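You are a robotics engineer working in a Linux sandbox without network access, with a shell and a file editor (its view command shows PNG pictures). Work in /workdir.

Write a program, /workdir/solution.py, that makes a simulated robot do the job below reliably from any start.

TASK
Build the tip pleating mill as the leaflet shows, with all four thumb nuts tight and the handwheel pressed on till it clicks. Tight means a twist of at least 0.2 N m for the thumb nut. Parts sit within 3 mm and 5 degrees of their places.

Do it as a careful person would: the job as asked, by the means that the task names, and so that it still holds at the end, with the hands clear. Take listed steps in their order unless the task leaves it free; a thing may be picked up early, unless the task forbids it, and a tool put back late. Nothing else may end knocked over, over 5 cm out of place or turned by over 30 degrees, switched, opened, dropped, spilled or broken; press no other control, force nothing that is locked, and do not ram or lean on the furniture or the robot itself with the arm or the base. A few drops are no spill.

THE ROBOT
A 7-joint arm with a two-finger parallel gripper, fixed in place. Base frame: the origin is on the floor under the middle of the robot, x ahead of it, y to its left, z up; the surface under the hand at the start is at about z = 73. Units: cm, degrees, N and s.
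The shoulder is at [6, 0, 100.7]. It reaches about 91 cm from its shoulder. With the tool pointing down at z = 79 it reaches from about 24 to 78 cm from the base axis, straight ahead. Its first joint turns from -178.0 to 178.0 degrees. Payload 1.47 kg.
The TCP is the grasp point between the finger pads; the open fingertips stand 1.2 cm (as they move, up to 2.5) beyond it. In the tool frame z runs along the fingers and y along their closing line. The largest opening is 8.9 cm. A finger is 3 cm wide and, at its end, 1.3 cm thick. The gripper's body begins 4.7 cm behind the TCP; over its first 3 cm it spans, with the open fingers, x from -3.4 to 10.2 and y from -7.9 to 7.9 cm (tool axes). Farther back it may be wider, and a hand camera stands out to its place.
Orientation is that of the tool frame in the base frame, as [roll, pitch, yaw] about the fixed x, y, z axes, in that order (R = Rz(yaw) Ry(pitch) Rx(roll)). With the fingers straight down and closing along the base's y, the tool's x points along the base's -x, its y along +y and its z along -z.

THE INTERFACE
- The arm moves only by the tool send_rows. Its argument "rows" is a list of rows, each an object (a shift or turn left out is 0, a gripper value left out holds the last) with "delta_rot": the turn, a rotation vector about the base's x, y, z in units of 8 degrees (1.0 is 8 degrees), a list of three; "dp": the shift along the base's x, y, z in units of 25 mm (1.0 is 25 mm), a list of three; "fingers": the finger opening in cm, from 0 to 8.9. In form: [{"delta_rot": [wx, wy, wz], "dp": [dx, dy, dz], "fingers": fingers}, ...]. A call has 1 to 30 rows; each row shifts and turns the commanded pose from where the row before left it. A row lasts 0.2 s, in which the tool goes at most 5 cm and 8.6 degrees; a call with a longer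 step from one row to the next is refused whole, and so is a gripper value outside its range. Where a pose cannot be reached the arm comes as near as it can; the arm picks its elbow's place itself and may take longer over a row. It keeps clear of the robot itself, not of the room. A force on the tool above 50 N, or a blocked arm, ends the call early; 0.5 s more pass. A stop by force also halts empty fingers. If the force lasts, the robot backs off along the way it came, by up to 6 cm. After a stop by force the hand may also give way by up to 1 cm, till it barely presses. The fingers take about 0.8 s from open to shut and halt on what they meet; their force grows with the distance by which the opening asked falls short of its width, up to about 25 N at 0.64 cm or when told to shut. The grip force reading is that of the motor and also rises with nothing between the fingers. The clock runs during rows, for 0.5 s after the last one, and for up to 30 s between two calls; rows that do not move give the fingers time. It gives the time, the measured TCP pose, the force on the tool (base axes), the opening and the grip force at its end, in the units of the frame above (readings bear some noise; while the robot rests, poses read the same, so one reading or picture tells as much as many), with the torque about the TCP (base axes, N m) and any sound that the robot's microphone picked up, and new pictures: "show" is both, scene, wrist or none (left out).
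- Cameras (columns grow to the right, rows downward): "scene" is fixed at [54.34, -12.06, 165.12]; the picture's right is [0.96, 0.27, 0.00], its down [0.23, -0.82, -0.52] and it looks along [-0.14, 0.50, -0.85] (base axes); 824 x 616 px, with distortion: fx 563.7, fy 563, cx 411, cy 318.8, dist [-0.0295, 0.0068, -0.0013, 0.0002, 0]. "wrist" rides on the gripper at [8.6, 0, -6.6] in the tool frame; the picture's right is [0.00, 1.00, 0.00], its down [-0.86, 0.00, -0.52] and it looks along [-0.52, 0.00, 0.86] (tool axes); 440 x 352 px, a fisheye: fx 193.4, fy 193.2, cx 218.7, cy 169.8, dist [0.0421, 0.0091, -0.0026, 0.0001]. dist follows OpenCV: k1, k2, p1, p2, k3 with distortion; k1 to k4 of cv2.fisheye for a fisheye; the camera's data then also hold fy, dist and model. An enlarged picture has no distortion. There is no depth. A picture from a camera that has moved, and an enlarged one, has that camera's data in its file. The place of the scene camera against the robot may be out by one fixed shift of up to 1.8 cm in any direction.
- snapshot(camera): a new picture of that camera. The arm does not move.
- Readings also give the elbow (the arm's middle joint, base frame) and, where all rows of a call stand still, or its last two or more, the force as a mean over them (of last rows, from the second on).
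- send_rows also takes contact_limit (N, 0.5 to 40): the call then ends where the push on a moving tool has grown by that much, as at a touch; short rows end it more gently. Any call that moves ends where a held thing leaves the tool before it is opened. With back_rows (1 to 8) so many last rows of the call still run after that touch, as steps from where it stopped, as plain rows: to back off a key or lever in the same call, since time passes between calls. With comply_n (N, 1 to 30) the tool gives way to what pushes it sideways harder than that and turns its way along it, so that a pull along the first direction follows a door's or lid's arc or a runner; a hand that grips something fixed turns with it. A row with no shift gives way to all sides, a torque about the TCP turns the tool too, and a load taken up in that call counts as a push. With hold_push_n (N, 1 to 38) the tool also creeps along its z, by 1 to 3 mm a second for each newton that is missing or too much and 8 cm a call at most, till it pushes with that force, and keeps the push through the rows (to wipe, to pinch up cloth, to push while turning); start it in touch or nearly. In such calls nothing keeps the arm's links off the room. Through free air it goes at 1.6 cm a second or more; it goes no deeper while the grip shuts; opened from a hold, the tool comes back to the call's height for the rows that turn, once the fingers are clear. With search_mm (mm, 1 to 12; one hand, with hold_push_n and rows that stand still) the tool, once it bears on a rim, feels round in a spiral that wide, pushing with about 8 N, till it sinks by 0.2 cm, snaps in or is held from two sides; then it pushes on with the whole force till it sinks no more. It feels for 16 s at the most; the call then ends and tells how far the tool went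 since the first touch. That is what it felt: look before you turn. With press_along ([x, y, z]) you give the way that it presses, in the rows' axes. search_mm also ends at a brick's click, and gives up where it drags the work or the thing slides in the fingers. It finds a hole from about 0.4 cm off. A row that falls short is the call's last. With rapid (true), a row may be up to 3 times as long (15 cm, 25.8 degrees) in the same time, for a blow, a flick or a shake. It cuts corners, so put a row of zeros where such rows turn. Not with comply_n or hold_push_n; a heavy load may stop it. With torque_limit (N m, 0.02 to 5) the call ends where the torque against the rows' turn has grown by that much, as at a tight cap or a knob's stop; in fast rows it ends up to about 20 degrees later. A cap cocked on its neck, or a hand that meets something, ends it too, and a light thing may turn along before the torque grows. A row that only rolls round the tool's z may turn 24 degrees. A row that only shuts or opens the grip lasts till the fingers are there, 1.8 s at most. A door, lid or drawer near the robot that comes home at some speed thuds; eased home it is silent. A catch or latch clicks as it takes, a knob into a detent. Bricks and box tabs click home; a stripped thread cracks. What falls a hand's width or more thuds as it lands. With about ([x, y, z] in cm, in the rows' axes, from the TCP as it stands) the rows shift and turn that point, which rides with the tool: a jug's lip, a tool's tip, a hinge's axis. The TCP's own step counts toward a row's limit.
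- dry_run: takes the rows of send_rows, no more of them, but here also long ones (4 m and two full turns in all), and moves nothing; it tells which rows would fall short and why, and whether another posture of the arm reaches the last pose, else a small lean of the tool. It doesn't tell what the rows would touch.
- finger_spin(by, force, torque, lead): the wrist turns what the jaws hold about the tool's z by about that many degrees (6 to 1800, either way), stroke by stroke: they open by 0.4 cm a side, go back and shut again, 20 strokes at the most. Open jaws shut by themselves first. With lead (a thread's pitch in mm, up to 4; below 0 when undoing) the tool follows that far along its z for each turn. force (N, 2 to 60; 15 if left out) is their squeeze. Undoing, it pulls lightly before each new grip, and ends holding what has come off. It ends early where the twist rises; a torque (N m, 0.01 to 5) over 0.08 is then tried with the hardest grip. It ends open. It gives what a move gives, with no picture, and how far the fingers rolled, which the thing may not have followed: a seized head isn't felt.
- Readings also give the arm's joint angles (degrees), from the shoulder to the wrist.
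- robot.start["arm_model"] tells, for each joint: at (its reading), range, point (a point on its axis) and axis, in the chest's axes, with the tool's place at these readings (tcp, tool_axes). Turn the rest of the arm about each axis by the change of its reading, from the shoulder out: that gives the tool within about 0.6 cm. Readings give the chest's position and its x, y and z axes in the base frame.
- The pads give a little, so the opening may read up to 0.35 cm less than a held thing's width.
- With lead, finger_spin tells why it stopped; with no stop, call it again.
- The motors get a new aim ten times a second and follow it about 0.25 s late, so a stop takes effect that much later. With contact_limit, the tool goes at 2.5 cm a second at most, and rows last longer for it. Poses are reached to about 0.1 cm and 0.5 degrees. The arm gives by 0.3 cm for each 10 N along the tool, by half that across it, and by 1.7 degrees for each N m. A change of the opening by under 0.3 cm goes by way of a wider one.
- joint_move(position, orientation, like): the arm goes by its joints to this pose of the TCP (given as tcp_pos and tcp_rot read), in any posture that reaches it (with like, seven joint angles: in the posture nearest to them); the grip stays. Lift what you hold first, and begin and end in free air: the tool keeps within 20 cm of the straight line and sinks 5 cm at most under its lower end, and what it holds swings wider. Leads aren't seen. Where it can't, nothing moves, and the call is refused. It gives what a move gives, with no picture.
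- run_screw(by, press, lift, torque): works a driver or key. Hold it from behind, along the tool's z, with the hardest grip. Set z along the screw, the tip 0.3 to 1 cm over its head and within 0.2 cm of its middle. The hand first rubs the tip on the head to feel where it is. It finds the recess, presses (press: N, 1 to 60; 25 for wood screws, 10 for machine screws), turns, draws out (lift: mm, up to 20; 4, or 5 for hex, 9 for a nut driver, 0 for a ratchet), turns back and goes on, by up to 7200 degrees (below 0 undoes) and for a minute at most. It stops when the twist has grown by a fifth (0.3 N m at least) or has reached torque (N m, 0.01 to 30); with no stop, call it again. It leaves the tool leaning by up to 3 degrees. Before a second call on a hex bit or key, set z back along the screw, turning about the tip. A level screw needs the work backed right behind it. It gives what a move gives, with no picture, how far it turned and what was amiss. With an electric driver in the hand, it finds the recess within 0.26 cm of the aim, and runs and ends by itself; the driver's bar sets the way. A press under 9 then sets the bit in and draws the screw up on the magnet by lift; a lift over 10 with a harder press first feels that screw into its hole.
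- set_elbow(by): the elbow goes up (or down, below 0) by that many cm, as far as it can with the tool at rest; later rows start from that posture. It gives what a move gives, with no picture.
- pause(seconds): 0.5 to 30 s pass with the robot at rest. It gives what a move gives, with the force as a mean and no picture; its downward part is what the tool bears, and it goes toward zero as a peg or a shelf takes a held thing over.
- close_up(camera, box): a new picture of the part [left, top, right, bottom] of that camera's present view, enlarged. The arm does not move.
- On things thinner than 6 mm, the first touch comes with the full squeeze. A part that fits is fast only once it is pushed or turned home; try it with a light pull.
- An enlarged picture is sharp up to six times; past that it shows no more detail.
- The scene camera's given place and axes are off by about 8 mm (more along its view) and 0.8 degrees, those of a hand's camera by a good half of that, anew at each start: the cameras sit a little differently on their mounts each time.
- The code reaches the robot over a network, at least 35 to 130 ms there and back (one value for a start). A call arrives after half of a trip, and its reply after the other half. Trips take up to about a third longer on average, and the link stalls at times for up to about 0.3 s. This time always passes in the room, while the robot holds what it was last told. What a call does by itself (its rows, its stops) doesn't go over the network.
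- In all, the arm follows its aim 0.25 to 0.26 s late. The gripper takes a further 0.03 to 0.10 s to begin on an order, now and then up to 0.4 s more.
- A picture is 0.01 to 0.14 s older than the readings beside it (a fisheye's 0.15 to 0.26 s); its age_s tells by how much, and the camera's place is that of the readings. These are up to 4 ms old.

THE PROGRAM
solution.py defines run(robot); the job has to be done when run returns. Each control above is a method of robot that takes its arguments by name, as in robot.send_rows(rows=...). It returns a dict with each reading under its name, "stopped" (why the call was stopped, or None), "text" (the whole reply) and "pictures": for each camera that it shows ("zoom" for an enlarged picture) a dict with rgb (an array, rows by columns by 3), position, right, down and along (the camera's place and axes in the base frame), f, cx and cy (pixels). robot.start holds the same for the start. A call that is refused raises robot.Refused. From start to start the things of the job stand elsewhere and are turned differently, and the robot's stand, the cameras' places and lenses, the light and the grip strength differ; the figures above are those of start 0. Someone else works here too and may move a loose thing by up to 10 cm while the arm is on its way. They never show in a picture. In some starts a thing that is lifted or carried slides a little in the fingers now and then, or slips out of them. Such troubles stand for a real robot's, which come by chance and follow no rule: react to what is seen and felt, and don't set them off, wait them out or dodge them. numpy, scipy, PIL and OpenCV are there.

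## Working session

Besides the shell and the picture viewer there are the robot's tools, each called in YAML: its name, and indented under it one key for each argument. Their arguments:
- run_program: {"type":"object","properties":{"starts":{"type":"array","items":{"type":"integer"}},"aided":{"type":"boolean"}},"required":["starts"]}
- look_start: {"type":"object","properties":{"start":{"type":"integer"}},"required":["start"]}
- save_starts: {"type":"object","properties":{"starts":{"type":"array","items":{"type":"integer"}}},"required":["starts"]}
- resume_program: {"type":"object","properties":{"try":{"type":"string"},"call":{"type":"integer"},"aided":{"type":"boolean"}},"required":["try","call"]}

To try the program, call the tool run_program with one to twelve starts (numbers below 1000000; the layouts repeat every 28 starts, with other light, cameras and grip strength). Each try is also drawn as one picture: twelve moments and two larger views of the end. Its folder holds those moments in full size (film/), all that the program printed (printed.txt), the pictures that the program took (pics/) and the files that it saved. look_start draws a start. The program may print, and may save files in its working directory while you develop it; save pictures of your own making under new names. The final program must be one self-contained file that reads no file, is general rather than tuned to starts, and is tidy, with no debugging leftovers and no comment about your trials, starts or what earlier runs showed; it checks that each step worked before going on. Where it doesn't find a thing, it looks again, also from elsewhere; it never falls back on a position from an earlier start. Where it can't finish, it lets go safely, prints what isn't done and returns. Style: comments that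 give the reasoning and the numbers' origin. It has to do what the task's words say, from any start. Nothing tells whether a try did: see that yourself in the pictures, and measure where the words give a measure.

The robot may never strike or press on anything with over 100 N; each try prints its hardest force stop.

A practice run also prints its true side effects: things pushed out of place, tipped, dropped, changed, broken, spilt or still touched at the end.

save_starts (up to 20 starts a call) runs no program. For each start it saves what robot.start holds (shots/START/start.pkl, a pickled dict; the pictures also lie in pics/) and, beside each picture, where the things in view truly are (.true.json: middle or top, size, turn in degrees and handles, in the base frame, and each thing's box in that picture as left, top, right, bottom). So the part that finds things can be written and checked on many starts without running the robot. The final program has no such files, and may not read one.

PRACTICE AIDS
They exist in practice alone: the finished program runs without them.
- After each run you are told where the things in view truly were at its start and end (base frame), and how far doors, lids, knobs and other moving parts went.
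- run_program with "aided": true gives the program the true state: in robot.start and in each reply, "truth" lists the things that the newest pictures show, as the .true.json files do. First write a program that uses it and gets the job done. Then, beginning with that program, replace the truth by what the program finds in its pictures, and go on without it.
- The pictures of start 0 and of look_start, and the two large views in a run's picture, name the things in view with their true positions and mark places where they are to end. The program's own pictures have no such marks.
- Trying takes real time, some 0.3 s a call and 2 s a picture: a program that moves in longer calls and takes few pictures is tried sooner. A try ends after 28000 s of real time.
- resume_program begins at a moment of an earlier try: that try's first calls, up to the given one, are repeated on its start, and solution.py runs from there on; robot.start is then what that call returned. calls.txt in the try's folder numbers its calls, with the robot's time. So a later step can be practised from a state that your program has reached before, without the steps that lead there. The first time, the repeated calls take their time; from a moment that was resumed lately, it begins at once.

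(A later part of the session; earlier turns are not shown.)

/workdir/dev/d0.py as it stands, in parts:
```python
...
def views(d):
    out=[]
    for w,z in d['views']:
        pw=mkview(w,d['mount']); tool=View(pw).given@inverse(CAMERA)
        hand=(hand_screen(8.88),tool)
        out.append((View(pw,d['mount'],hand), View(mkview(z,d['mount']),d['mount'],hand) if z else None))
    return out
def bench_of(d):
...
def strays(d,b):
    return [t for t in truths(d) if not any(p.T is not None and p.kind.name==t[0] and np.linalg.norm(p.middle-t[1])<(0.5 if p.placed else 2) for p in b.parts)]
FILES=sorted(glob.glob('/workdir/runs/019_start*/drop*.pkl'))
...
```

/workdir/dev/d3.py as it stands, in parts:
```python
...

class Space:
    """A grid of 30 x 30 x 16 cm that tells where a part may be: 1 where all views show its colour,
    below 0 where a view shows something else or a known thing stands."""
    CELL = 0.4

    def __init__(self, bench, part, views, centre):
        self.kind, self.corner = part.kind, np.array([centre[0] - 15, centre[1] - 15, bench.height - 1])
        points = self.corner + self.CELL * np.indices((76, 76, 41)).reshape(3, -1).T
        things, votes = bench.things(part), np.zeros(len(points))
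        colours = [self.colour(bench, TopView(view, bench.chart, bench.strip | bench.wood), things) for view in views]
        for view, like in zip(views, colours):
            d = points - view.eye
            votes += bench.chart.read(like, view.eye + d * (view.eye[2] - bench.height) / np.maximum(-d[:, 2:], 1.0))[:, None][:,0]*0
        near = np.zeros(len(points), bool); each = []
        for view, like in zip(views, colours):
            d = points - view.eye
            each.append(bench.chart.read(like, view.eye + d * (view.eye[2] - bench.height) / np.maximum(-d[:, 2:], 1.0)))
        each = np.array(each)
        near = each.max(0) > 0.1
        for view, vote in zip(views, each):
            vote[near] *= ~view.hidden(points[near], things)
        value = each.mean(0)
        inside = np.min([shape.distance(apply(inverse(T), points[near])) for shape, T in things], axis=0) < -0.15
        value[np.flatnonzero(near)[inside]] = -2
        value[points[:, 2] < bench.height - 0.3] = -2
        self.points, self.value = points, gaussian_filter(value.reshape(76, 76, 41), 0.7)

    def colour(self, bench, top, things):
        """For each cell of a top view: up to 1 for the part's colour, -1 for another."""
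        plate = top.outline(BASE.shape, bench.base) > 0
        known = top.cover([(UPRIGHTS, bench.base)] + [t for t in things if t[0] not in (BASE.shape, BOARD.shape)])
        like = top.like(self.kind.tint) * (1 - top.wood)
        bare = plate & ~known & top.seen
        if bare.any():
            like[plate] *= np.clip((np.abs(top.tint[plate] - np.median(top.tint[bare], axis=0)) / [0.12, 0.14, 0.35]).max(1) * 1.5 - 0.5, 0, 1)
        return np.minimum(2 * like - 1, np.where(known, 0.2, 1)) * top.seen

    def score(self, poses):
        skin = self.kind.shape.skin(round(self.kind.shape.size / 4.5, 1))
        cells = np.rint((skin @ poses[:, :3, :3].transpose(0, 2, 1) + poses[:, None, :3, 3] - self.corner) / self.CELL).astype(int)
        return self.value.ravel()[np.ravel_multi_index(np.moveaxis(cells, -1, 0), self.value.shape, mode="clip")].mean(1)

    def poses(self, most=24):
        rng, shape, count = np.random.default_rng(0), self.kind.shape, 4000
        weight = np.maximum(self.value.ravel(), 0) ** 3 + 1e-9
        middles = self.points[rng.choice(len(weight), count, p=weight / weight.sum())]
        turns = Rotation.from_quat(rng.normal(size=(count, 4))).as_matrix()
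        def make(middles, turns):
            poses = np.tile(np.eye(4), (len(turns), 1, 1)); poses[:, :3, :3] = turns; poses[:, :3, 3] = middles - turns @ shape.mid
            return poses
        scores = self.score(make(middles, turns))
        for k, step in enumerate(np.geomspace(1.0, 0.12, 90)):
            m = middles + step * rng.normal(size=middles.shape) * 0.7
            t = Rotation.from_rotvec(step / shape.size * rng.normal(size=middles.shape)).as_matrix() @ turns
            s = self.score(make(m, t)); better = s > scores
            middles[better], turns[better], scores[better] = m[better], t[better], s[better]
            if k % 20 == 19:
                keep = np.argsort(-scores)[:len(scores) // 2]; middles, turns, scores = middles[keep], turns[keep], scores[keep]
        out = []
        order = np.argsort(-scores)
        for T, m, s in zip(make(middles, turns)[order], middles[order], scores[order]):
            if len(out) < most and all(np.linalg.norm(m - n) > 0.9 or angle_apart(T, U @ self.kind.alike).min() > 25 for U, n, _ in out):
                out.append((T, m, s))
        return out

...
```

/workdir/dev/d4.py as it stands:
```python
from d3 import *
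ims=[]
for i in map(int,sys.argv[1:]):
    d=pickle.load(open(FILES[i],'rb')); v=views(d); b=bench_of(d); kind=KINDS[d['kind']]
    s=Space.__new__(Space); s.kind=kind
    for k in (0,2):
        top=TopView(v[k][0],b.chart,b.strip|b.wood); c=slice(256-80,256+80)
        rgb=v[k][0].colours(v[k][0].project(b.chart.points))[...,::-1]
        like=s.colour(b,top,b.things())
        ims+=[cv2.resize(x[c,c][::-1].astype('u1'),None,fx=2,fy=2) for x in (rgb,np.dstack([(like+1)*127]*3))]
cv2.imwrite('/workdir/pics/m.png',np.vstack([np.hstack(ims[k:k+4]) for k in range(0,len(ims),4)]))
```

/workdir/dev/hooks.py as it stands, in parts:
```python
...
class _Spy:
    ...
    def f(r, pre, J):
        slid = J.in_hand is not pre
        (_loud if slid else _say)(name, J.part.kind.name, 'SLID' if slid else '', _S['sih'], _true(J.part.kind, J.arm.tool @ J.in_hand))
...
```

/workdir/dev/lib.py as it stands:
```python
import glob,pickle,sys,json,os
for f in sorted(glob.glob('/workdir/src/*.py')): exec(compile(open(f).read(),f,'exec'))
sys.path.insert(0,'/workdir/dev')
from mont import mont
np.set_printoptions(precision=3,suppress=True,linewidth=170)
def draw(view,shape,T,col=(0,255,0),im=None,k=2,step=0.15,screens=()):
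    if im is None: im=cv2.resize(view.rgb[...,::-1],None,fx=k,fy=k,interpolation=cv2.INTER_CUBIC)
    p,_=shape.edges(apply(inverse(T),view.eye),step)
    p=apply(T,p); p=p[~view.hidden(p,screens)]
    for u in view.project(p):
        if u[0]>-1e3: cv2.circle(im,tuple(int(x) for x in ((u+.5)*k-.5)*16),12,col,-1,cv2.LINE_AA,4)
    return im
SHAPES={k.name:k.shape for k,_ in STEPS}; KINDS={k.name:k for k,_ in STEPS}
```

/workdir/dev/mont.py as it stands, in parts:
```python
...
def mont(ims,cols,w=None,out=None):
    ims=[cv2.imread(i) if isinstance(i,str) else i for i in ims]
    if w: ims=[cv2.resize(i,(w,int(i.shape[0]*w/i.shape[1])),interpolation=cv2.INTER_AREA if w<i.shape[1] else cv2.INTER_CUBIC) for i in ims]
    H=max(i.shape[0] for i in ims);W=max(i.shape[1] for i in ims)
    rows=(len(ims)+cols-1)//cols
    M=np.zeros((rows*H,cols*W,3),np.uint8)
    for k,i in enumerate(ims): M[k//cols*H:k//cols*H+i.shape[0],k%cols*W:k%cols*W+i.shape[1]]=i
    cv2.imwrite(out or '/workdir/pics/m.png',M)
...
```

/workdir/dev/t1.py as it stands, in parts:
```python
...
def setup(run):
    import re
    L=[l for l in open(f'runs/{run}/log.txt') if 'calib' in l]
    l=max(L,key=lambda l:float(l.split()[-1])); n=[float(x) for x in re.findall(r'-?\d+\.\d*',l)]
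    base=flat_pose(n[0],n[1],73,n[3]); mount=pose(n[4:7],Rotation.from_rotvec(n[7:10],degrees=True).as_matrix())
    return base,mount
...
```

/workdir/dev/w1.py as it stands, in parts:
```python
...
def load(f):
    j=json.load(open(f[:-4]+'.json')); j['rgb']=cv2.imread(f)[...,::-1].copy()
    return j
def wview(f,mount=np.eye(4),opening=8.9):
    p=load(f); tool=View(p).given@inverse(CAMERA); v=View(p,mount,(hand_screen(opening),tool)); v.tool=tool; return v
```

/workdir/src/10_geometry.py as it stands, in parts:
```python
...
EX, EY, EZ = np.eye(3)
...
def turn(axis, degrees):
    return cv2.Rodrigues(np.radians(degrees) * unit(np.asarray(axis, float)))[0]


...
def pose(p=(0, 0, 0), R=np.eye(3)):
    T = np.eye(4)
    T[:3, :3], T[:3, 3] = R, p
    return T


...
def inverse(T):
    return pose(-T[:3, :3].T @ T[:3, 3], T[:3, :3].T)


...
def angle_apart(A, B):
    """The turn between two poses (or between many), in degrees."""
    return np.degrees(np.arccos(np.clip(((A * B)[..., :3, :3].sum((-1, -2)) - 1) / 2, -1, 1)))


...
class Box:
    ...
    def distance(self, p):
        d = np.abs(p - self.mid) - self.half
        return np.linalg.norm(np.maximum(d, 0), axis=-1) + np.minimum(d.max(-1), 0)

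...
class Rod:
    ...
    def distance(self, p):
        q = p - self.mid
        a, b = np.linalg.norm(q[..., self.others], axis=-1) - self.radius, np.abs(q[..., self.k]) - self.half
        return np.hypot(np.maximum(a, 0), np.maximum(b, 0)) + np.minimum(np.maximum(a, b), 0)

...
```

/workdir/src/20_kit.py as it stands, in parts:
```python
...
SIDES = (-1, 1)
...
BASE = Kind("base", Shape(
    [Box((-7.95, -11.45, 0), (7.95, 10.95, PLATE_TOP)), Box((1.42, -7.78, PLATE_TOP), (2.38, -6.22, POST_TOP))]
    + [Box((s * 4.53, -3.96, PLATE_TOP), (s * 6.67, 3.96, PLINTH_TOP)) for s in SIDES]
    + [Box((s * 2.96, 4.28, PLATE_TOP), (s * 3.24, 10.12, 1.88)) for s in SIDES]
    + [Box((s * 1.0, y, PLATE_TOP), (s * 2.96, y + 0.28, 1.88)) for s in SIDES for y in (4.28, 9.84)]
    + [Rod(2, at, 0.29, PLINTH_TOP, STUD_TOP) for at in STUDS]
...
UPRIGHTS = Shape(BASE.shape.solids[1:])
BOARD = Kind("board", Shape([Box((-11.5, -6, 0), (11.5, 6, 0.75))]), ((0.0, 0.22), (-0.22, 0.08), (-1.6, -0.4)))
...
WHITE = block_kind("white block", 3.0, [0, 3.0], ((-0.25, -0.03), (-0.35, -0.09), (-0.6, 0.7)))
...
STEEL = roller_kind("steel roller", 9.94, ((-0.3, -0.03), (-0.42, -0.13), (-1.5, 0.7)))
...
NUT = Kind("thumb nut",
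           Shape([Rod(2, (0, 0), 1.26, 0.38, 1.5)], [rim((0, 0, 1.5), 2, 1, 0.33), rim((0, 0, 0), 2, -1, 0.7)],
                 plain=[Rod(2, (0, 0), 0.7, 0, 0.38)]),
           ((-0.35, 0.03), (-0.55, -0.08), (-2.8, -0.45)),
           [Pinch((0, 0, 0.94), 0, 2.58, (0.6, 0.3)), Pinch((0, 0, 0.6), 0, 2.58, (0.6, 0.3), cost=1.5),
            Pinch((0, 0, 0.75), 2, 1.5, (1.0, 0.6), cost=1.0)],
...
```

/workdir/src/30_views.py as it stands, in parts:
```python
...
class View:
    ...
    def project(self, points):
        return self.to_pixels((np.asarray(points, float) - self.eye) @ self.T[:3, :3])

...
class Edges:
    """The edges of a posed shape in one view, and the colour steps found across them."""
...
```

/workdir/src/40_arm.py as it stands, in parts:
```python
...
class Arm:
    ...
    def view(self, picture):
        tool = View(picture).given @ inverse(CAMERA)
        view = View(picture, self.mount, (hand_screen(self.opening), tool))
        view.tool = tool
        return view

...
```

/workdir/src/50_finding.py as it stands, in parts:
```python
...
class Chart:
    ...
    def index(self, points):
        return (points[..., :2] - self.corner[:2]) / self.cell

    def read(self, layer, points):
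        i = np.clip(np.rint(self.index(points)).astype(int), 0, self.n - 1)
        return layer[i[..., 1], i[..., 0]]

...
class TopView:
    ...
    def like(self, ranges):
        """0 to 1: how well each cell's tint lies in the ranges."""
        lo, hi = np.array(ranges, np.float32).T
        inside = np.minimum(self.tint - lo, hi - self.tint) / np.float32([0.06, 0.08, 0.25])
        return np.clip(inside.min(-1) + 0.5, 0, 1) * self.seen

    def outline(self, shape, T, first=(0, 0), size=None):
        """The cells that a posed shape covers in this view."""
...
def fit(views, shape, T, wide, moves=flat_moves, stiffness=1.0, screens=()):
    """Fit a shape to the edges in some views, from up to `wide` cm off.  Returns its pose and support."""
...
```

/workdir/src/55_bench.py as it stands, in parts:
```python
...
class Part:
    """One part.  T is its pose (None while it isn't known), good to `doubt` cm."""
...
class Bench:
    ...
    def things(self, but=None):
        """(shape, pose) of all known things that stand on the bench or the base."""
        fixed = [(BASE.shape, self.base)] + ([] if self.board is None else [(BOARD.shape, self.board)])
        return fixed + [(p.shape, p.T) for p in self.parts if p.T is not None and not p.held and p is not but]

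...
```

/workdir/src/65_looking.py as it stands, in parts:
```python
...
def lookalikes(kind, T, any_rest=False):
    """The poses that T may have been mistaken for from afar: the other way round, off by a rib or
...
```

View /workdir/pics/m.png

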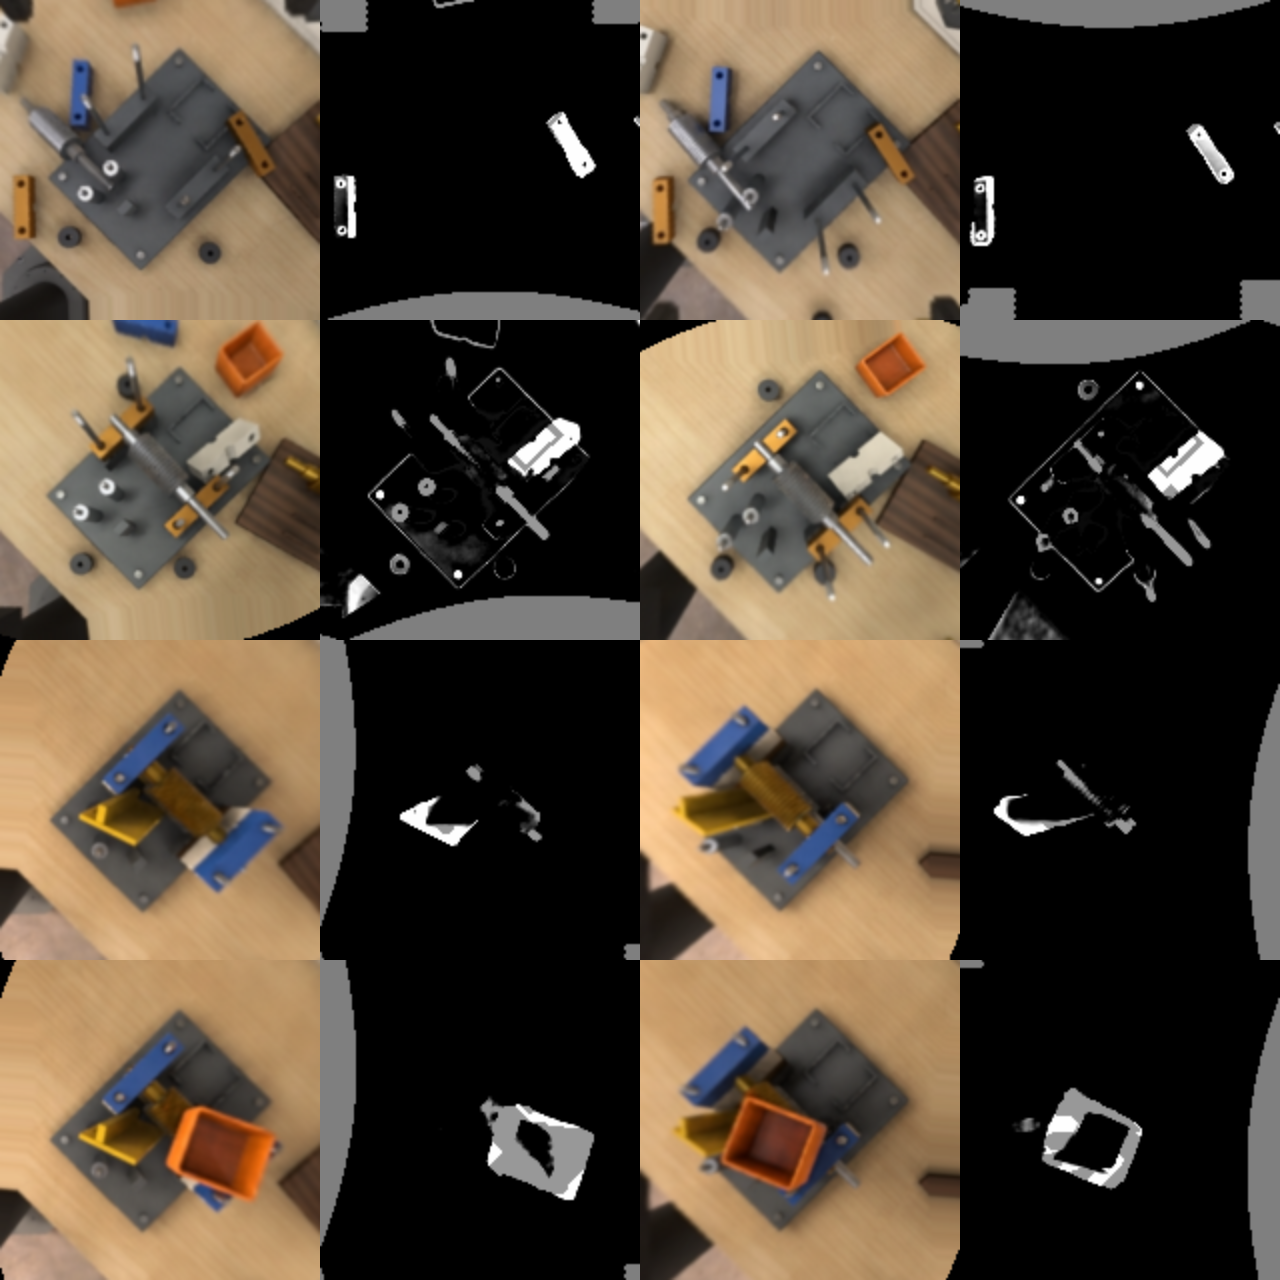

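```bash
cd /workdir; python - <<'E'
s=open('dev/d3.py').read()
i=s.index("        for view, like in zip(views, colours):\n            d = points - view.eye\n            votes"); j=s.index("        near = np.zeros(len(points), bool); each")
s=s[:i]+s[j:]
s=s.replace("bench.strip | bench.wood), things) for view","bench.strip | bench.wood), part) for view")
i=s.index("    def colour("); j=s.index("    def score(")
s=s[:i]+'''    def colour(self, bench, top, part):
        """For each cell of a top view: up to 1 for the part's colour where another was due, -1 the other way round."""
        def loosely(kind):
            (a, b), (c, d), (e, f) = kind.tint
            return top.like(kind.tint if kind in (WHITE, NUT, BOARD) else ((a - 0.03, b + 0.1), (c - 0.1, d + 0.1), (e - 1, f + 0.6)))
        due = np.where(bench.room_on_wood > 0.5, top.wood, 1)
        plate, uprights = top.outline(BASE.shape, bench.base) > 0, top.outline(UPRIGHTS, bench.base) > 0
        covers = {p: cv2.dilate(top.outline(p.shape, p.T), np.ones((3, 3))) > 0 for p in bench.parts if p.T is not None and not p.held and p is not part}
        bare = plate & top.seen & ~np.any([uprights, *covers.values()], axis=0)
        if bench.board is not None:
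            due = np.where(top.outline(BOARD.shape, bench.board) > 0, top.like(BOARD.tint), due)
        if bare.any():
            due = np.where(plate, top.like(np.median(top.tint[bare], axis=0)[:, None] + np.outer([0.1, 0.12, 0.25], SIDES)), due)
        due = np.where(uprights, loosely(STEEL), due)
        for p, cover in covers.items():
            due = np.where(cover, np.maximum(loosely(p.kind), due), due)
        own = loosely(self.kind) * (1 - top.wood)
        return (own * (1 - due) - (1 - own) * (0.4 + 0.6 * due)) * top.seen

'''+s[j:]
open('dev/d3.py','w').write(s)
s=open('dev/d4.py').read().replace("s.colour(b,top,b.things())","s.colour(b,top,None)"); open('dev/d4.py','w').write(s)
E
cd dev; (python d3.py 1 2 5 6 7 8 11 12 14 16 17 > /tmp/a.txt 2>&1 &  python d3.py 21 24 25 28 29 30 31 32 34 35 37 > /tmp/b.txt 2>&1; wait); cat /tmp/a.txt /tmp/b.txt
```

```text
1 steel 1 3+3+2s 1.29 t67/76 sup0.28 n500 c0.75/0.70 | 1.84 t59/76 sup0.27 n477 c0.75/0.69 cmax 0.84
2 brown 1 2+1+2s 29.85 t163/173 sup0.23 n272 c0.77/0.67 | 30.37 t169/173 sup0.22 n202 c0.79/0.66 cmax 0.83
5 steel 1 3+3+2s 24.32 t46/92 sup0.08 n81 c0.83/0.30 | 22.12 t76/92 sup0.09 n111 c0.82/0.17 cmax 0.83
6 white 1 3+1+0s 0.24 t48/90 sup0.23 n431 c0.71/0.58 | 1.12 t62/90 sup0.19 n465 c0.73/0.64 cmax 0.73
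7 thumb 1 3+4+0s 1.30 t87/180 sup0.35 n190 c0.81/0.77 | 0.80 t85/180 sup0.30 n170 c0.82/0.74 cmax 0.82
8 white 2 3+1+0s 0.02 t42/41 sup0.64 n558 c0.70/0.59 | 1.02 t62/90 sup0.22 n440 c0.69/0.59 cmax 0.72
11 blue  1 2+1+1s 0.10 t89/90 sup0.75 n382 c0.71/-0.11 | 0.12 t87/90 sup0.59 n374 c0.64/-0.10 cmax 0.73
12 white 1 3+2+0s 0.06 t22/23 sup0.71 n724 c0.63/0.51 cmax 0.63
14 white 1 3+1+0s 0.47 t10/48 sup0.21 n707 c0.67/0.58 | 2.39 t128/48 sup0.18 n502 c0.65/0.47 cmax 0.67
16 thumb 1 3+4+0s 0.71 t83/180 sup0.31 n138 c0.68/0.58 | 7.24 t91/180 sup0.19 n140 c0.70/0.63 cmax 0.70
17 white 2 3+1+0s 0.58 t116/90 sup0.22 n535 c0.68/0.59 | 1.21 t103/90 sup0.19 n358 c0.71/0.62 cmax 0.74
21 blue  1 3+1+3s 13.33 t91/6 sup0.59 n616 c0.65/0.34 | 13.21 t178/6 sup0.43 n721 c0.63/0.38 cmax 0.87
24 thumb 1 3+3+0s 4.34 t57/180 sup0.21 n202 c0.67/0.62 | 4.39 t94/180 sup0.19 n135 c0.69/0.60 cmax 0.69
25 blue  1 2+1+2s 21.76 t4/93 sup0.39 n345 c0.72/0.42 | 22.68 t38/93 sup0.31 n285 c0.73/-0.33 cmax 0.81
28 thumb 1 3+4+1s 6.68 t117/90 sup0.22 n216 c0.63/0.56 | 5.59 t81/90 sup0.18 n122 c0.62/0.62 cmax 0.63
29 thumb 2 3+4+0s 1.60 t83/0 sup0.22 n71 c0.70/0.08 | 1.48 t91/0 sup0.22 n120 c0.71/0.71 cmax 0.71
30 thumb 2 3+4+0s 1.65 t97/0 sup0.21 n109 c0.73/0.66 | 3.29 t88/0 sup0.21 n134 c0.74/0.61 cmax 0.74
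31 feed  1 2+2+1s 0.77 t82/69 sup0.24 n515 c0.73/0.71 | 1.76 t92/69 sup0.22 n469 c0.74/0.72 cmax 0.76
32 catch 1 3+1+1s 0.74 t129/6 sup0.36 n231 c0.43/0.40 | 0.66 t50/6 sup0.26 n590 c0.43/0.40 cmax 0.44
34 thumb 1 3+5+0s 10.28 t131/0 sup0.21 n263 c0.61/0.55 | 10.11 t77/0 sup0.17 n141 c0.61/0.58 cmax 0.63
35 catch 1 3+2+1s 0.71 t126/7 sup0.45 n228 c0.37/0.34 | 0.78 t104/7 sup0.36 n210 c0.37/0.29 cmax 0.40
37 feed  1 2+2+1s 0.07 t98/98 sup0.67 n547 c0.59/0.46 | 0.07 t98/98 sup0.58 n507 c0.62/0.48 cmax 0.62
```

```bash
cd /workdir; python - <<'E'
s=open('dev/d3.py').read()
s=s.replace('''        value[np.flatnonzero(near)[inside]] = -2
        value[points[:, 2] < bench.height - 0.3] = -2
        self.points, self.value = points, gaussian_filter(value.reshape(76, 76, 41), 0.7)
''','''        taken = points[:, 2] < bench.height - 0.3
        taken[np.flatnonzero(near)[inside]] = True
        self.outer = gaussian_filter(value.reshape(76, 76, 41), 0.6)
        self.points, self.value = points, gaussian_filter(np.where(taken, -1.5, value).reshape(76, 76, 41), 0.6)
        shape = part.shape
        cloud = shape.mid + np.random.default_rng(0).uniform(-1, 1, (40000, 3)) * (np.ptp(shape.corners, axis=0) / 2 + 1)
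        gap = shape.distance(cloud)
        self.skin, self.shell = cloud[(gap < -0.05) & (gap > -0.4)][:NP], cloud[(gap > 0.3) & (gap < 0.9)][:NP]
''')
i=s.index("    def score("); j=s.index("    def poses(")
s=s[:i]+'''    def score(self, poses):
        def mean(layer, points):
            cells = np.rint((points @ poses[:, :3, :3].transpose(0, 2, 1) + poses[:, None, :3, 3] - self.corner) / self.CELL).astype(int)
            return layer.ravel()[np.ravel_multi_index(np.moveaxis(cells, -1, 0), layer.shape, mode="clip")].mean(1)
        return mean(self.value, self.skin) - LAM * mean(self.outer, self.shell)

'''+s[j:]
s=s.replace("if k % 20 == 19:","if k in (15, 35):").replace("class Space:","NP=150; LAM=float(os.environ.get('LAM',0.7))\nclass Space:")
s=s.replace("if len(out) < most and all","if len(out) < most and s > scores.max() * 0.6 and all")
open('dev/d3.py','w').write(s)
E
cd dev; cat > r3.sh <<'E'
(python d3.py 1 2 5 6 7 8 11 12 14 16 17 > /tmp/a.txt 2>&1 &  python d3.py 21 25 28 29 30 31 32 34 35 37 > /tmp/b.txt 2>&1; wait); cat /tmp/a.txt /tmp/b.txt
E
sh r3.sh
```

```text
1 steel 1 6+4+4s 3.53 t106/76 sup0.46 n459 c0.70/0.64 | 0.96 t83/76 sup0.42 n480 c0.63/0.62 cmax 0.78
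2 brown 1 3+3+4s 0.15 t173/173 sup0.73 n504 c1.06/0.97 | 0.15 t7/173 sup0.62 n587 c0.90/0.97 cmax 1.06
5 steel 1 5+3+4s 15.65 t45/92 sup0.13 n182 c0.41/0.34 | 17.69 t93/92 sup0.11 n197 c0.41/0.30 cmax 0.51
6 white 1 4+4+4s 0.04 t90/90 sup0.75 n518 c0.76/0.77 | 0.60 t58/90 sup0.28 n527 c0.81/0.76 cmax 0.82
7 thumb 1 5+4+4s 0.19 t134/180 sup0.40 n345 c0.71/0.47 | 0.19 t39/180 sup0.45 n250 c0.68/0.42 cmax 0.71
8 white 2 4+4+5s 0.02 t138/41 sup0.77 n558 c0.89/0.90 | 0.05 t90/90 sup0.76 n518 c0.81/0.75 cmax 0.94
11 blue  1 3+4+4s 0.10 t90/90 sup0.74 n382 c0.95/0.73 | 0.10 t91/90 sup0.62 n335 c0.95/0.75 cmax 1.04
12 white 1 4+3+4s 0.06 t158/23 sup0.71 n724 c0.78/0.80 | 18.80 t163/23 sup0.32 n444 c0.77/0.68 cmax 0.88
14 white 1 4+3+4s 0.14 t48/48 sup0.70 n764 c0.67/0.62 | 0.14 t109/48 sup0.38 n637 c0.67/0.58 cmax 0.75
16 thumb 1 3+3+2s 9.39 t113/180 sup0.22 n160 c0.66/0.39 | 6.35 t88/180 sup0.15 n74 c0.65/0.14 cmax 0.67
17 white 2 2+2+3s 0.15 t89/86 sup0.78 n574 c0.77/0.72 | 0.21 t146/86 sup0.36 n794 c0.80/0.64 cmax 0.82
21 blue  1 4+3+4s 0.14 t6/6 sup0.75 n576 c1.03/0.95 | 0.13 t174/6 sup0.65 n672 c1.06/0.98 cmax 1.06
25 blue  1 3+4+4s 21.11 t180/93 sup0.77 n423 c0.99/0.81 | 21.11 t0/93 sup0.72 n379 c0.90/0.87 cmax 0.99
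28 thumb 1 5+4+3s 20.81 t87/90 sup0.35 n92 c0.56/0.45 | 20.87 t92/90 sup0.34 n67 c0.56/0.51 cmax 0.64
29 thumb 2 4+3+2s 12.03 t89/0 sup0.35 n93 c0.60/0.52 | 4.02 t92/0 sup0.27 n146 c0.57/0.49 cmax 0.64
30 thumb 2 5+4+2s 12.02 t81/0 sup0.30 n66 c0.59/0.54 | 11.72 t91/0 sup0.28 n105 c0.65/0.51 cmax 0.65
31 feed  1 3+3+5s 0.11 t69/69 sup0.55 n615 c0.69/0.63 | 1.67 t111/69 sup0.49 n547 c0.65/0.49 cmax 0.70
32 catch 1 4+3+4s 0.09 t6/6 sup0.58 n778 c0.66/0.58 | 0.18 t174/6 sup0.69 n253 c0.67/0.65 cmax 0.67
34 thumb 1 4+3+2s 9.73 t82/0 sup0.23 n94 c0.55/0.48 | 12.03 t79/0 sup0.21 n62 c0.56/-0.12 cmax 0.56
35 catch 1 4+3+5s 0.08 t7/7 sup0.66 n831 c0.66/0.62 | 0.21 t173/7 sup0.74 n260 c0.68/0.63 cmax 0.68
37 feed  1 3+3+3s 0.07 t98/98 sup0.67 n547 c0.77/0.75 | 0.59 t104/98 sup0.41 n490 c0.70/0.67 cmax 0.77
```

```bash
cd /workdir/dev; cat > d5.py <<'E'
from d3 import *
ims=[]
for i in (7,16,24,28,29,30,34):
    d=pickle.load(open(FILES[i],'rb')); v=views(d); b=bench_of(d); zs=[z for w,z in v]; part=Part(NUT)
    st=[t for t in strays(d,b) if t[0]=='thumb nut' and np.abs(t[1]-b.base[:3,3]).max()<13]
    sp=Space(b,part,[w for w,z in v],b.base[:3,3])
    grid=np.array([b.base@pose((x,y,1.2))@NUT.rests[0] for x in np.arange(-7.5,7.5,0.2) for y in np.arange(-11,11,0.2)])
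    sc=sp.score(grid); tops=[]
    for k in np.argsort(-sc):
        if all(np.linalg.norm(grid[k][:3,3]-grid[j][:3,3])>1 for j in tops): tops.append(k)
        if len(tops)>=12: break
    res=[]
    for k in tops:
        res.append(max(((*fit(zs,NUT.shape,pose(grid[k][:3,3])@NUT.rests[r],0.3,screens=b.things()),r) for r in (0,2)),key=lambda f:f[1]))
    o=''
    for t in st:
        T=pose(t[1]*[1,1,0]+[0,0,74.2])@NUT.rests[0 if t[2]<45 else 2]
        U,s=fit(zs,NUT.shape,T,0.15,screens=b.things()); n=sum(e.share.sum() for e in (Edges(z,NUT.shape,U,0.1,b.things()) for z in zs) if e.count)
        o+=' true t%d sup %.2f n%d rank %s;'%(t[2],s,n,[j for j,r in enumerate(res) if np.linalg.norm(r[0][:2,3]-t[1][:2])<0.3])
    print(i,o,np.round([r[1] for r in res],2))
    for z in zs:
        u=z.project(st[-1][1]); ims.append(cv2.resize(cv2.getRectSubPix(z.rgb[...,::-1].copy(),(60,60),tuple(u)),(150,150),interpolation=cv2.INTER_CUBIC))
cv2.imwrite('/workdir/pics/m.png',np.hstack([np.vstack(ims[k:k+4]) for k in range(0,len(ims),4)]))
E
python d5.py
```

```text
7  true t180 sup 0.52 n314 rank [0]; [0.52 0.16 0.22 0.28 0.28 0.2  0.14 0.17 0.26 0.22 0.3  0.18]
16  true t180 sup 0.47 n318 rank [1, 5]; [0.16 0.47 0.17 0.12 0.15 0.47 0.15 0.2  0.16 0.17 0.21 0.24]
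24  true t180 sup 0.57 n25 rank []; [0.16 0.18 0.2  0.13 0.17 0.16 0.21 0.17 0.17 0.22 0.14 0.14]
28  true t90 sup 0.30 n106 rank []; [0.18 0.21 0.14 0.11 0.16 0.14 0.17 0.11 0.18 0.29 0.12 0.16]
29  true t0 sup 0.53 n210 rank [1]; true t90 sup 0.32 n105 rank []; [0.19 0.53 0.18 0.16 0.2  0.16 0.17 0.12 0.12 0.15 0.17 0.23]
30  true t0 sup 0.53 n211 rank [1]; true t180 sup 0.41 n184 rank []; [0.2  0.53 0.18 0.17 0.18 0.13 0.1  0.14 0.18 0.16 0.21 0.16]
34  true t0 sup 0.60 n246 rank [3, 5]; [0.17 0.18 0.17 0.6  0.18 0.6  0.17 0.18 0.16 0.18 0.19 0.16]
```

View /workdir/pics/m.png

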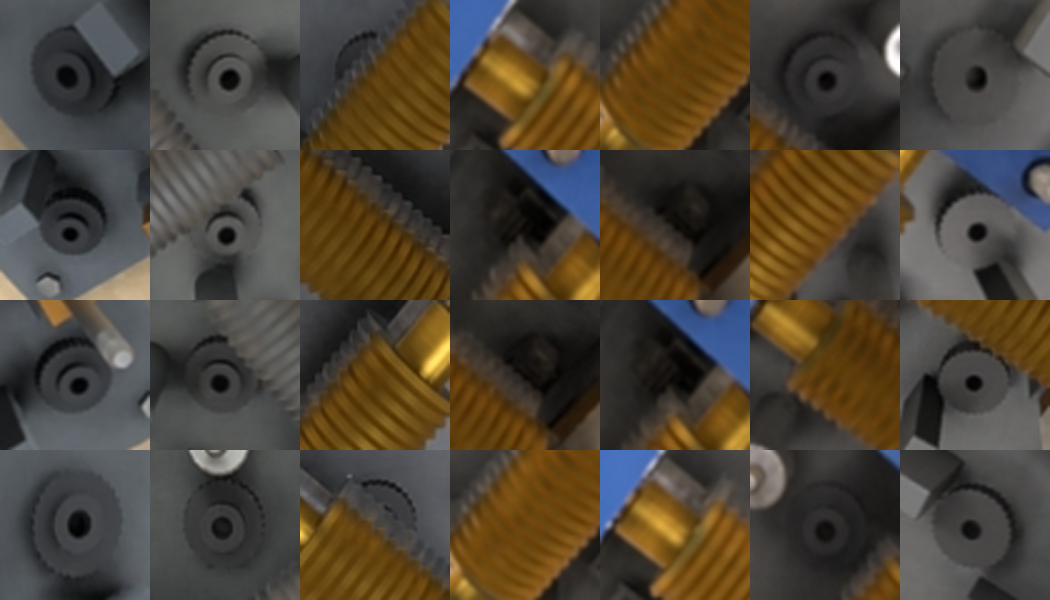

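```bash
cd /workdir; grep -l 'grip thumb nut SLID' runs/020*/log.txt; grep -h -B4 -A14 'grip thumb nut SLID' runs/020*/log.txt | cut -c1-170;  grep -h -B8 -A12 'hold thumb nut SLID' runs/020*/log.txt | cut -c1-170; grep -l 'hold thumb nut SLID' runs/020*/log.txt; cat dev/w1.py dev/t1.py | head -40; ls runs/020_start37/pics | sed -n 18,34p
```

```text
runs/020_start13/log.txt
[137 273s] confirm blue block True 1 sup 0.74 [ 0.02  0.08 -0.08] true-est [ 0.08 -0.02  0.  ] tilt 0
[137 273s] plan thumb nut  [-4.7 20.1  0. ] aside[-17.  -0.   0.] w2.6 lean 30 spin 146 slack 2.5 cost 9.2 (0.3s)
[140 279s] examine thumb nut True sup 0.64 rest 0 tilt 0 moved [-0.04 -0.02  0.  ] true-est [ 0.07 -0.01 -0.05] tilt 0
[140 279s] plan thumb nut  [-4.7 20.1  0. ] aside[-17.  -0.   0.] w2.6 lean 30 spin 146 slack 2.5 cost 8.8 (0.4s)
[143 285s] !! grip thumb nut SLID sup 0.50/0.51 d [ 0.59  0.1  -0.59] rot -0.0 true-est [ 0.85  0.21 -0.16] tilt 1
[144 286s] take thumb nut True o 2.49 J7 -124/-146 off [0.93 0.03 1.7 ]
[146 290s] hold thumb nut  sup 0.47/0.59 d [-0.01 -0.    0.01] rot 0.0 true-est [ 0.85 -0.16 -0.23] tilt 1
[148 291s]     send_rows ['stopped in row 9: the force on the tool changed by as much as was asked; the commanded pose now lies on the ro'] F [-0.2, 0.0, 1.3] o 2.49
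[150 296s] plan thumb nut  [-16.8  -0.4   0. ] direct w2.6 lean 0 spin 118 slack 10.5 cost 1.3 (1.9s)
[153 300s] examine thumb nut True sup 0.59 rest 0 tilt 0 moved [ 0.8  -0.08  0.  ] true-est [ 0.07 -0.07 -0.05] tilt 0
[153 300s] plan thumb nut  [-16.2   0.1   0. ] direct w2.6 lean 0 spin 118 slack 10.2 cost 1.1 (1.6s)
[156 308s] grip thumb nut  sup 0.50/0.53 d [-0.    0.03 -0.  ] rot -0.0 true-est [0.08 0.04 0.05] tilt 1
[157 309s] take thumb nut True o 2.52 J7 -103/-119 off [ 0.09 -0.09  2.  ]
[159 312s] hold thumb nut  sup 0.63/0.63 d [-0.01 -0.    0.01] rot -0.0 true-est [-0.01  0.    0.06] tilt 1
[161 314s]     send_rows ['stopped in row 6: the force on the tool changed by as much as was asked; the commanded pose now lies on the ro'] F [1.0, 0.3, 0.9] o 2.52
[161 317s] push thumb nut True short 0.04 F [1.  0.3 0.9]
[164 319s]     finger_spin ['fingers rolled: 720.0', 'strokes: 5'] F [-0.3, 0.1, -0.4] o 3.84
[166 360s]     finger_spin ['fingers rolled: 720.0', 'strokes: 6'] F [-0.3, -0.4, -0.2] o 3.84
[168 411s]     finger_spin ['fingers rolled: 720.0', 'strokes: 6'] F [0.2, 0.1, 0.1] o 3.84
[163 470s] !! survey wrist thumb[13. -5.]>[10.  0.] missing - 0.5s
[163 470s] !! examine thumb nut False
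[163 470s] plan thumb nut  [10.4  0.3  0. ] direct w2.6 lean 0 spin -74 slack 20.5 cost 2.2 (0.4s)
[165 474s] !! survey wrist thumb[11. 21.]>[12. 19.] missing - 0.4s
[166 474s] examine thumb nut True sup 0.51 rest 0 tilt 0 moved [-0.07  0.09  0.  ] true-est [ 0.01  0.05 -0.05] tilt 0
[166 474s] plan thumb nut  [10.3  0.3  0. ] direct w2.6 lean 0 spin -76 slack 20.5 cost 2.4 (0.5s)
[169 480s] grip thumb nut  sup 0.46/0.49 d [ 0.01 -0.02 -0.  ] rot -0.0 true-est [ 0.02 -0.03  0.05] tilt 1
[170 482s] take thumb nut True o 2.61 J7 76/76 off [0.01 0.05 2.04]
[172 485s] !! hold thumb nut SLID sup 0.35/0.45 d [ 0.56  0.03 -0.08] rot 21.0 true-est [0.01 0.03 0.02] tilt 71
[174 488s]     send_rows ['stopped in row 4: the force on the tool changed by as much as was asked; the commanded pose now lies on the ro'] F [0.4, 0.4, 0.3] o 2.55
[176 490s]     send_rows ['stopped in row 4: the force on the tool changed by as much as was asked; the commanded pose now lies on the ro'] F [0.8, -0.8, 0.1] o 2.55
[177 492s]     send_rows ['the tool went since the first touch: [0.4, 0.89, -0.72]', 'stopped in row 5: it sank and bears again, or is held from two sides; the commanded 
[177 505s] !! felt thumb nut ['ch: [0.4, 0.89, -0.72]'] stopped in row 5: it sank and bears agai
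[180 508s] push thumb nut True short 0.14 F [-1.9  1.8  5.6]
[183 512s]     finger_spin ['fingers rolled: 720.0', 'strokes: 5'] F [-0.8, -1.1, 0.7] o 1.27
[185 562s]     finger_spin ['fingers rolled: 720.0', 'strokes: 5'] F [-0.4, 0.0, -0.7] o 1.27
[187 612s]     finger_spin ['fingers rolled: 720.0', 'strokes: 5'] F [0.3, 0.6, 0.5] o 1.27
[189 663s]     finger_spin ['fingers rolled: 720.0', 'strokes: 5'] F [0.8, 0.4, -0.8] o 1.27
[191 713s]     finger_spin ['fingers rolled: 720.0', 'strokes: 5'] F [-0.3, 0.1, 0.2] o 1.27
[193 764s]     finger_spin ['fingers rolled: 720.0', 'strokes: 5'] F [-0.1, 0.1, -1.2] o 1.27
[195 815s]     finger_spin ['fingers rolled: 720.0', 'strokes: 5'] F [0.5, -0.7, -0.7] o 1.27
runs/020_start6/log.txt
import sys; sys.path.insert(0,'/workdir/dev')
from lib import *
def load(f):
    j=json.load(open(f[:-4]+'.json')); j['rgb']=cv2.imread(f)[...,::-1].copy()
    return j
def wview(f,mount=np.eye(4),opening=8.9):
    p=load(f); tool=View(p).given@inverse(CAMERA); v=View(p,mount,(hand_screen(opening),tool)); v.tool=tool; return v
import sys; sys.path.insert(0,'/workdir/dev')
from w1 import *
def setup(run):
    import re
    L=[l for l in open(f'runs/{run}/log.txt') if 'calib' in l]
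    l=max(L,key=lambda l:float(l.split()[-1])); n=[float(x) for x in re.findall(r'-?\d+\.\d*',l)]
    base=flat_pose(n[0],n[1],73,n[3]); mount=pose(n[4:7],Rotation.from_rotvec(n[7:10],degrees=True).as_matrix())
    return base,mount
if __name__=='__main__':
  ims=[]
  for run,f,o in (('017_start10','019',3.1),('017_start10','002',8.9),('017_start7','166',3.1)):
    base,mount=setup(run); v=wview(f'runs/{run}/pics/{f}_wrist.png',mount,o)
    top=TopView(v,Chart(base[:3,3],64,.25))
    ims+=[v.rgb[...,::-1],(np.dstack([top.wood*255,top.like(BROWN.tint)*255,top.seen*80])[::-1]).astype('u1')]
  mont(ims,3,500) if 0 else mont(ims[::2]+ims[1::2],3,480)
015_wrist.png
016_zoom.json
016_zoom.png
019_wrist.json
019_wrist.png
020_zoom.json
020_zoom.png
024_zoom.json
024_zoom.png
027_zoom.json
027_zoom.png
034_zoom.json
034_zoom.png
037_wrist.json
037_wrist.png
038_zoom.json
038_zoom.png
```

```bash
cd /workdir; cat >> dev/w1.py <<'E'
def pic_of(run,call):
    L=[l.split() for l in open(f'/workdir/runs/{run}/calls.txt')]; what=L[call-1][-1]
    k=[int(l[0]) for l in L if l[-1]==what].index(call)
    fs=sorted(f for f in glob.glob(f'/workdir/runs/{run}/pics/*.png') if ('zoom' in f)==(what=='close_up') and '000_' not in f)
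    return fs[k]
E
cat > /tmp/v.py <<'E'
import sys; sys.path.insert(0,'/workdir/dev')
from t1 import *
ims=[cv2.imread(pic_of(r,c)) for r,c in (('020_start6',169),('020_start6',172),('020_start37',44),('020_start37',47),('020_start13',143),('020_start10',314))]
mont(ims,3,440)
E
python /tmp/v.py; awk -F'[][ ]' '$2>=195 && $2<=215' runs/020_start6/log.txt | cut -c1-170; grep -h ' hold ' runs/020*/log.txt | sed 's/.*hold //; s/ SLID//' | awk '{for(i=1;i<=NF;i++) if($i=="sup"){split($(i+1),a,"/"); print $1, a[1], a[2]}}' | sort -k1,1 -k2,2n | awk '{s[$1]=s[$1]" "$2} END{for(k in s) print k, substr(s[k],1,110)}'
```

```text
[195 815s]     finger_spin ['fingers rolled: 720.0', 'strokes: 5'] F [0.5, -0.7, -0.7] o 1.27
[195 865s] !! NOT TIGHT
[199 873s] !! confirm thumb nut False 2 sup 0.26 [-0.17  0.12 -0.03] true-est [-7.84  7.98 -0.05] tilt 0
[201 875s] !! survey wrist missing ['thumb nut'] 0.4s
[202 875s] !! survey scene +thumb[-43.   1.] missing - 0.5s
[202 875s] plan thumb nut  [-42.6   0.8   1.3] aside[-42.  -1.   0.] w2.6 lean 15 spin 140 slack 15.4 cost 10.3 (1.7s)
[205 884s] examine thumb nut True sup 0.54 rest 1 tilt 0 moved [ 0.47 -0.44  0.  ] true-est [-0.02 -0.08  0.04] tilt 90
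[205 884s] plan thumb nut  [-42.    0.8   1.3] aside[-42.  -1.   0.] w2.6 lean 15 spin 148 slack 16.4 cost 10.1 (1.5s)
[208 891s] grip thumb nut  sup 0.59/0.60 d [-0.04 -0.02  0.  ] rot -0.0 true-est [-0.05 -0.07  0.03] tilt 90
[209 893s] take thumb nut True o 2.61 J7 -116/-148 off [ 0.49 -0.07  1.91]
[211 900s] hold thumb nut  sup 0.69/0.68 d [-0.01 -0.    0.01] rot 0.0 true-est [ 0.04 -0.    0.07] tilt 15
[213 901s]     send_rows ['stopped in row 8: the force on the tool changed by as much as was asked; the commanded pose now lies on the ro'] F [0.6, -0.1, 0.4] o 2.61
[215 906s] plan thumb nut  [-41.6  -0.8   0. ] direct w2.6 lean 0 spin 22 slack 10.4 cost 1.3 (1.5s)
brown  0.68 0.69 0.69 0.69 0.70 0.70 0.71 0.71 0.72 0.72 0.73 0.73 0.73 0.73 0.74 0.74 0.74 0.74 0.74 0.75 0.75 0.75
white  0.71 0.71 0.72 0.73 0.73 0.74 0.74 0.74 0.76 0.78 0.78 0.79 0.79 0.79 0.79 0.79 0.79 0.80 0.81 0.82 0.82 0.82
handwheel  0.59 0.68 0.69 0.72 0.72 0.73 0.73 0.74 0.75 0.75
catch  0.56 0.57 0.60 0.64 0.65 0.67 0.70 0.71 0.72 0.72
thumb  0.35 0.47 0.62 0.62 0.63 0.63 0.65 0.66 0.66 0.66 0.67 0.67 0.67 0.68 0.68 0.68 0.68 0.68 0.69 0.69 0.69 0.69
steel  0.52 0.59 0.62 0.63 0.63 0.64 0.64 0.64 0.64 0.65 0.66
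feed  0.22 0.52 0.61 0.62 0.68 0.68 0.68 0.69 0.70 0.70 0.70 0.71 0.72 0.73 0.74 0.74 0.75 0.75 0.76
brass  0.65 0.68 0.68 0.68 0.68 0.68 0.69 0.70 0.72 0.73
blue  0.66 0.66 0.69 0.69 0.70 0.71 0.71 0.71 0.71 0.72 0.73 0.74 0.74 0.76 0.77 0.77 0.77 0.78 0.79 0.79
```

View /workdir/pics/m.png

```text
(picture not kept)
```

```bash
cd /workdir; cat > dev/t6.py <<'E'
from t1 import *
run='020_start37'; base,mount=setup(run); v=wview(pic_of(run,44),mount,4.25)
T=pose((59.9,22.6,75.3),turn(EZ,34-90))@pose(-STEEL.shape.mid)
ims=[]
for U in lookalikes(STEEL,T):
    W,s=fit([v],STEEL.shape,U,0.3,free_height_moves); e=Edges(v,STEEL.shape,W,0.1)
    print((inverse(T)@U)[:3,3],round(angle_apart(T,U)),(inverse(T)@W)[:3,3],'%.2f n%d ev %.1f'%(s,e.share.sum(),(s-.25)*e.share.sum()))
    if len(ims)==0 or (len(ims)==1 and angle_apart(T,U)>90): ims.append(draw(v,STEEL.shape,W))
mont(ims,2,700)
E
cd dev; python t6.py
```

```text
Traceback (most recent call last):
  File "/workdir/dev/t6.py", line 2, in <module>
    run='020_start37'; base,mount=setup(run); v=wview(pic_of(run,44),mount,4.25)
                                  ~~~~~^^^^^
  File "/workdir/dev/t1.py", line 5, in setup
    L=[l for l in open(f'runs/{run}/log.txt') if 'calib' in l]
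                  ~~~~^^^^^^^^^^^^^^^^^^^^^^^
FileNotFoundError: [Errno 2] No such file or directory: 'runs/020_start37/log.txt'
```

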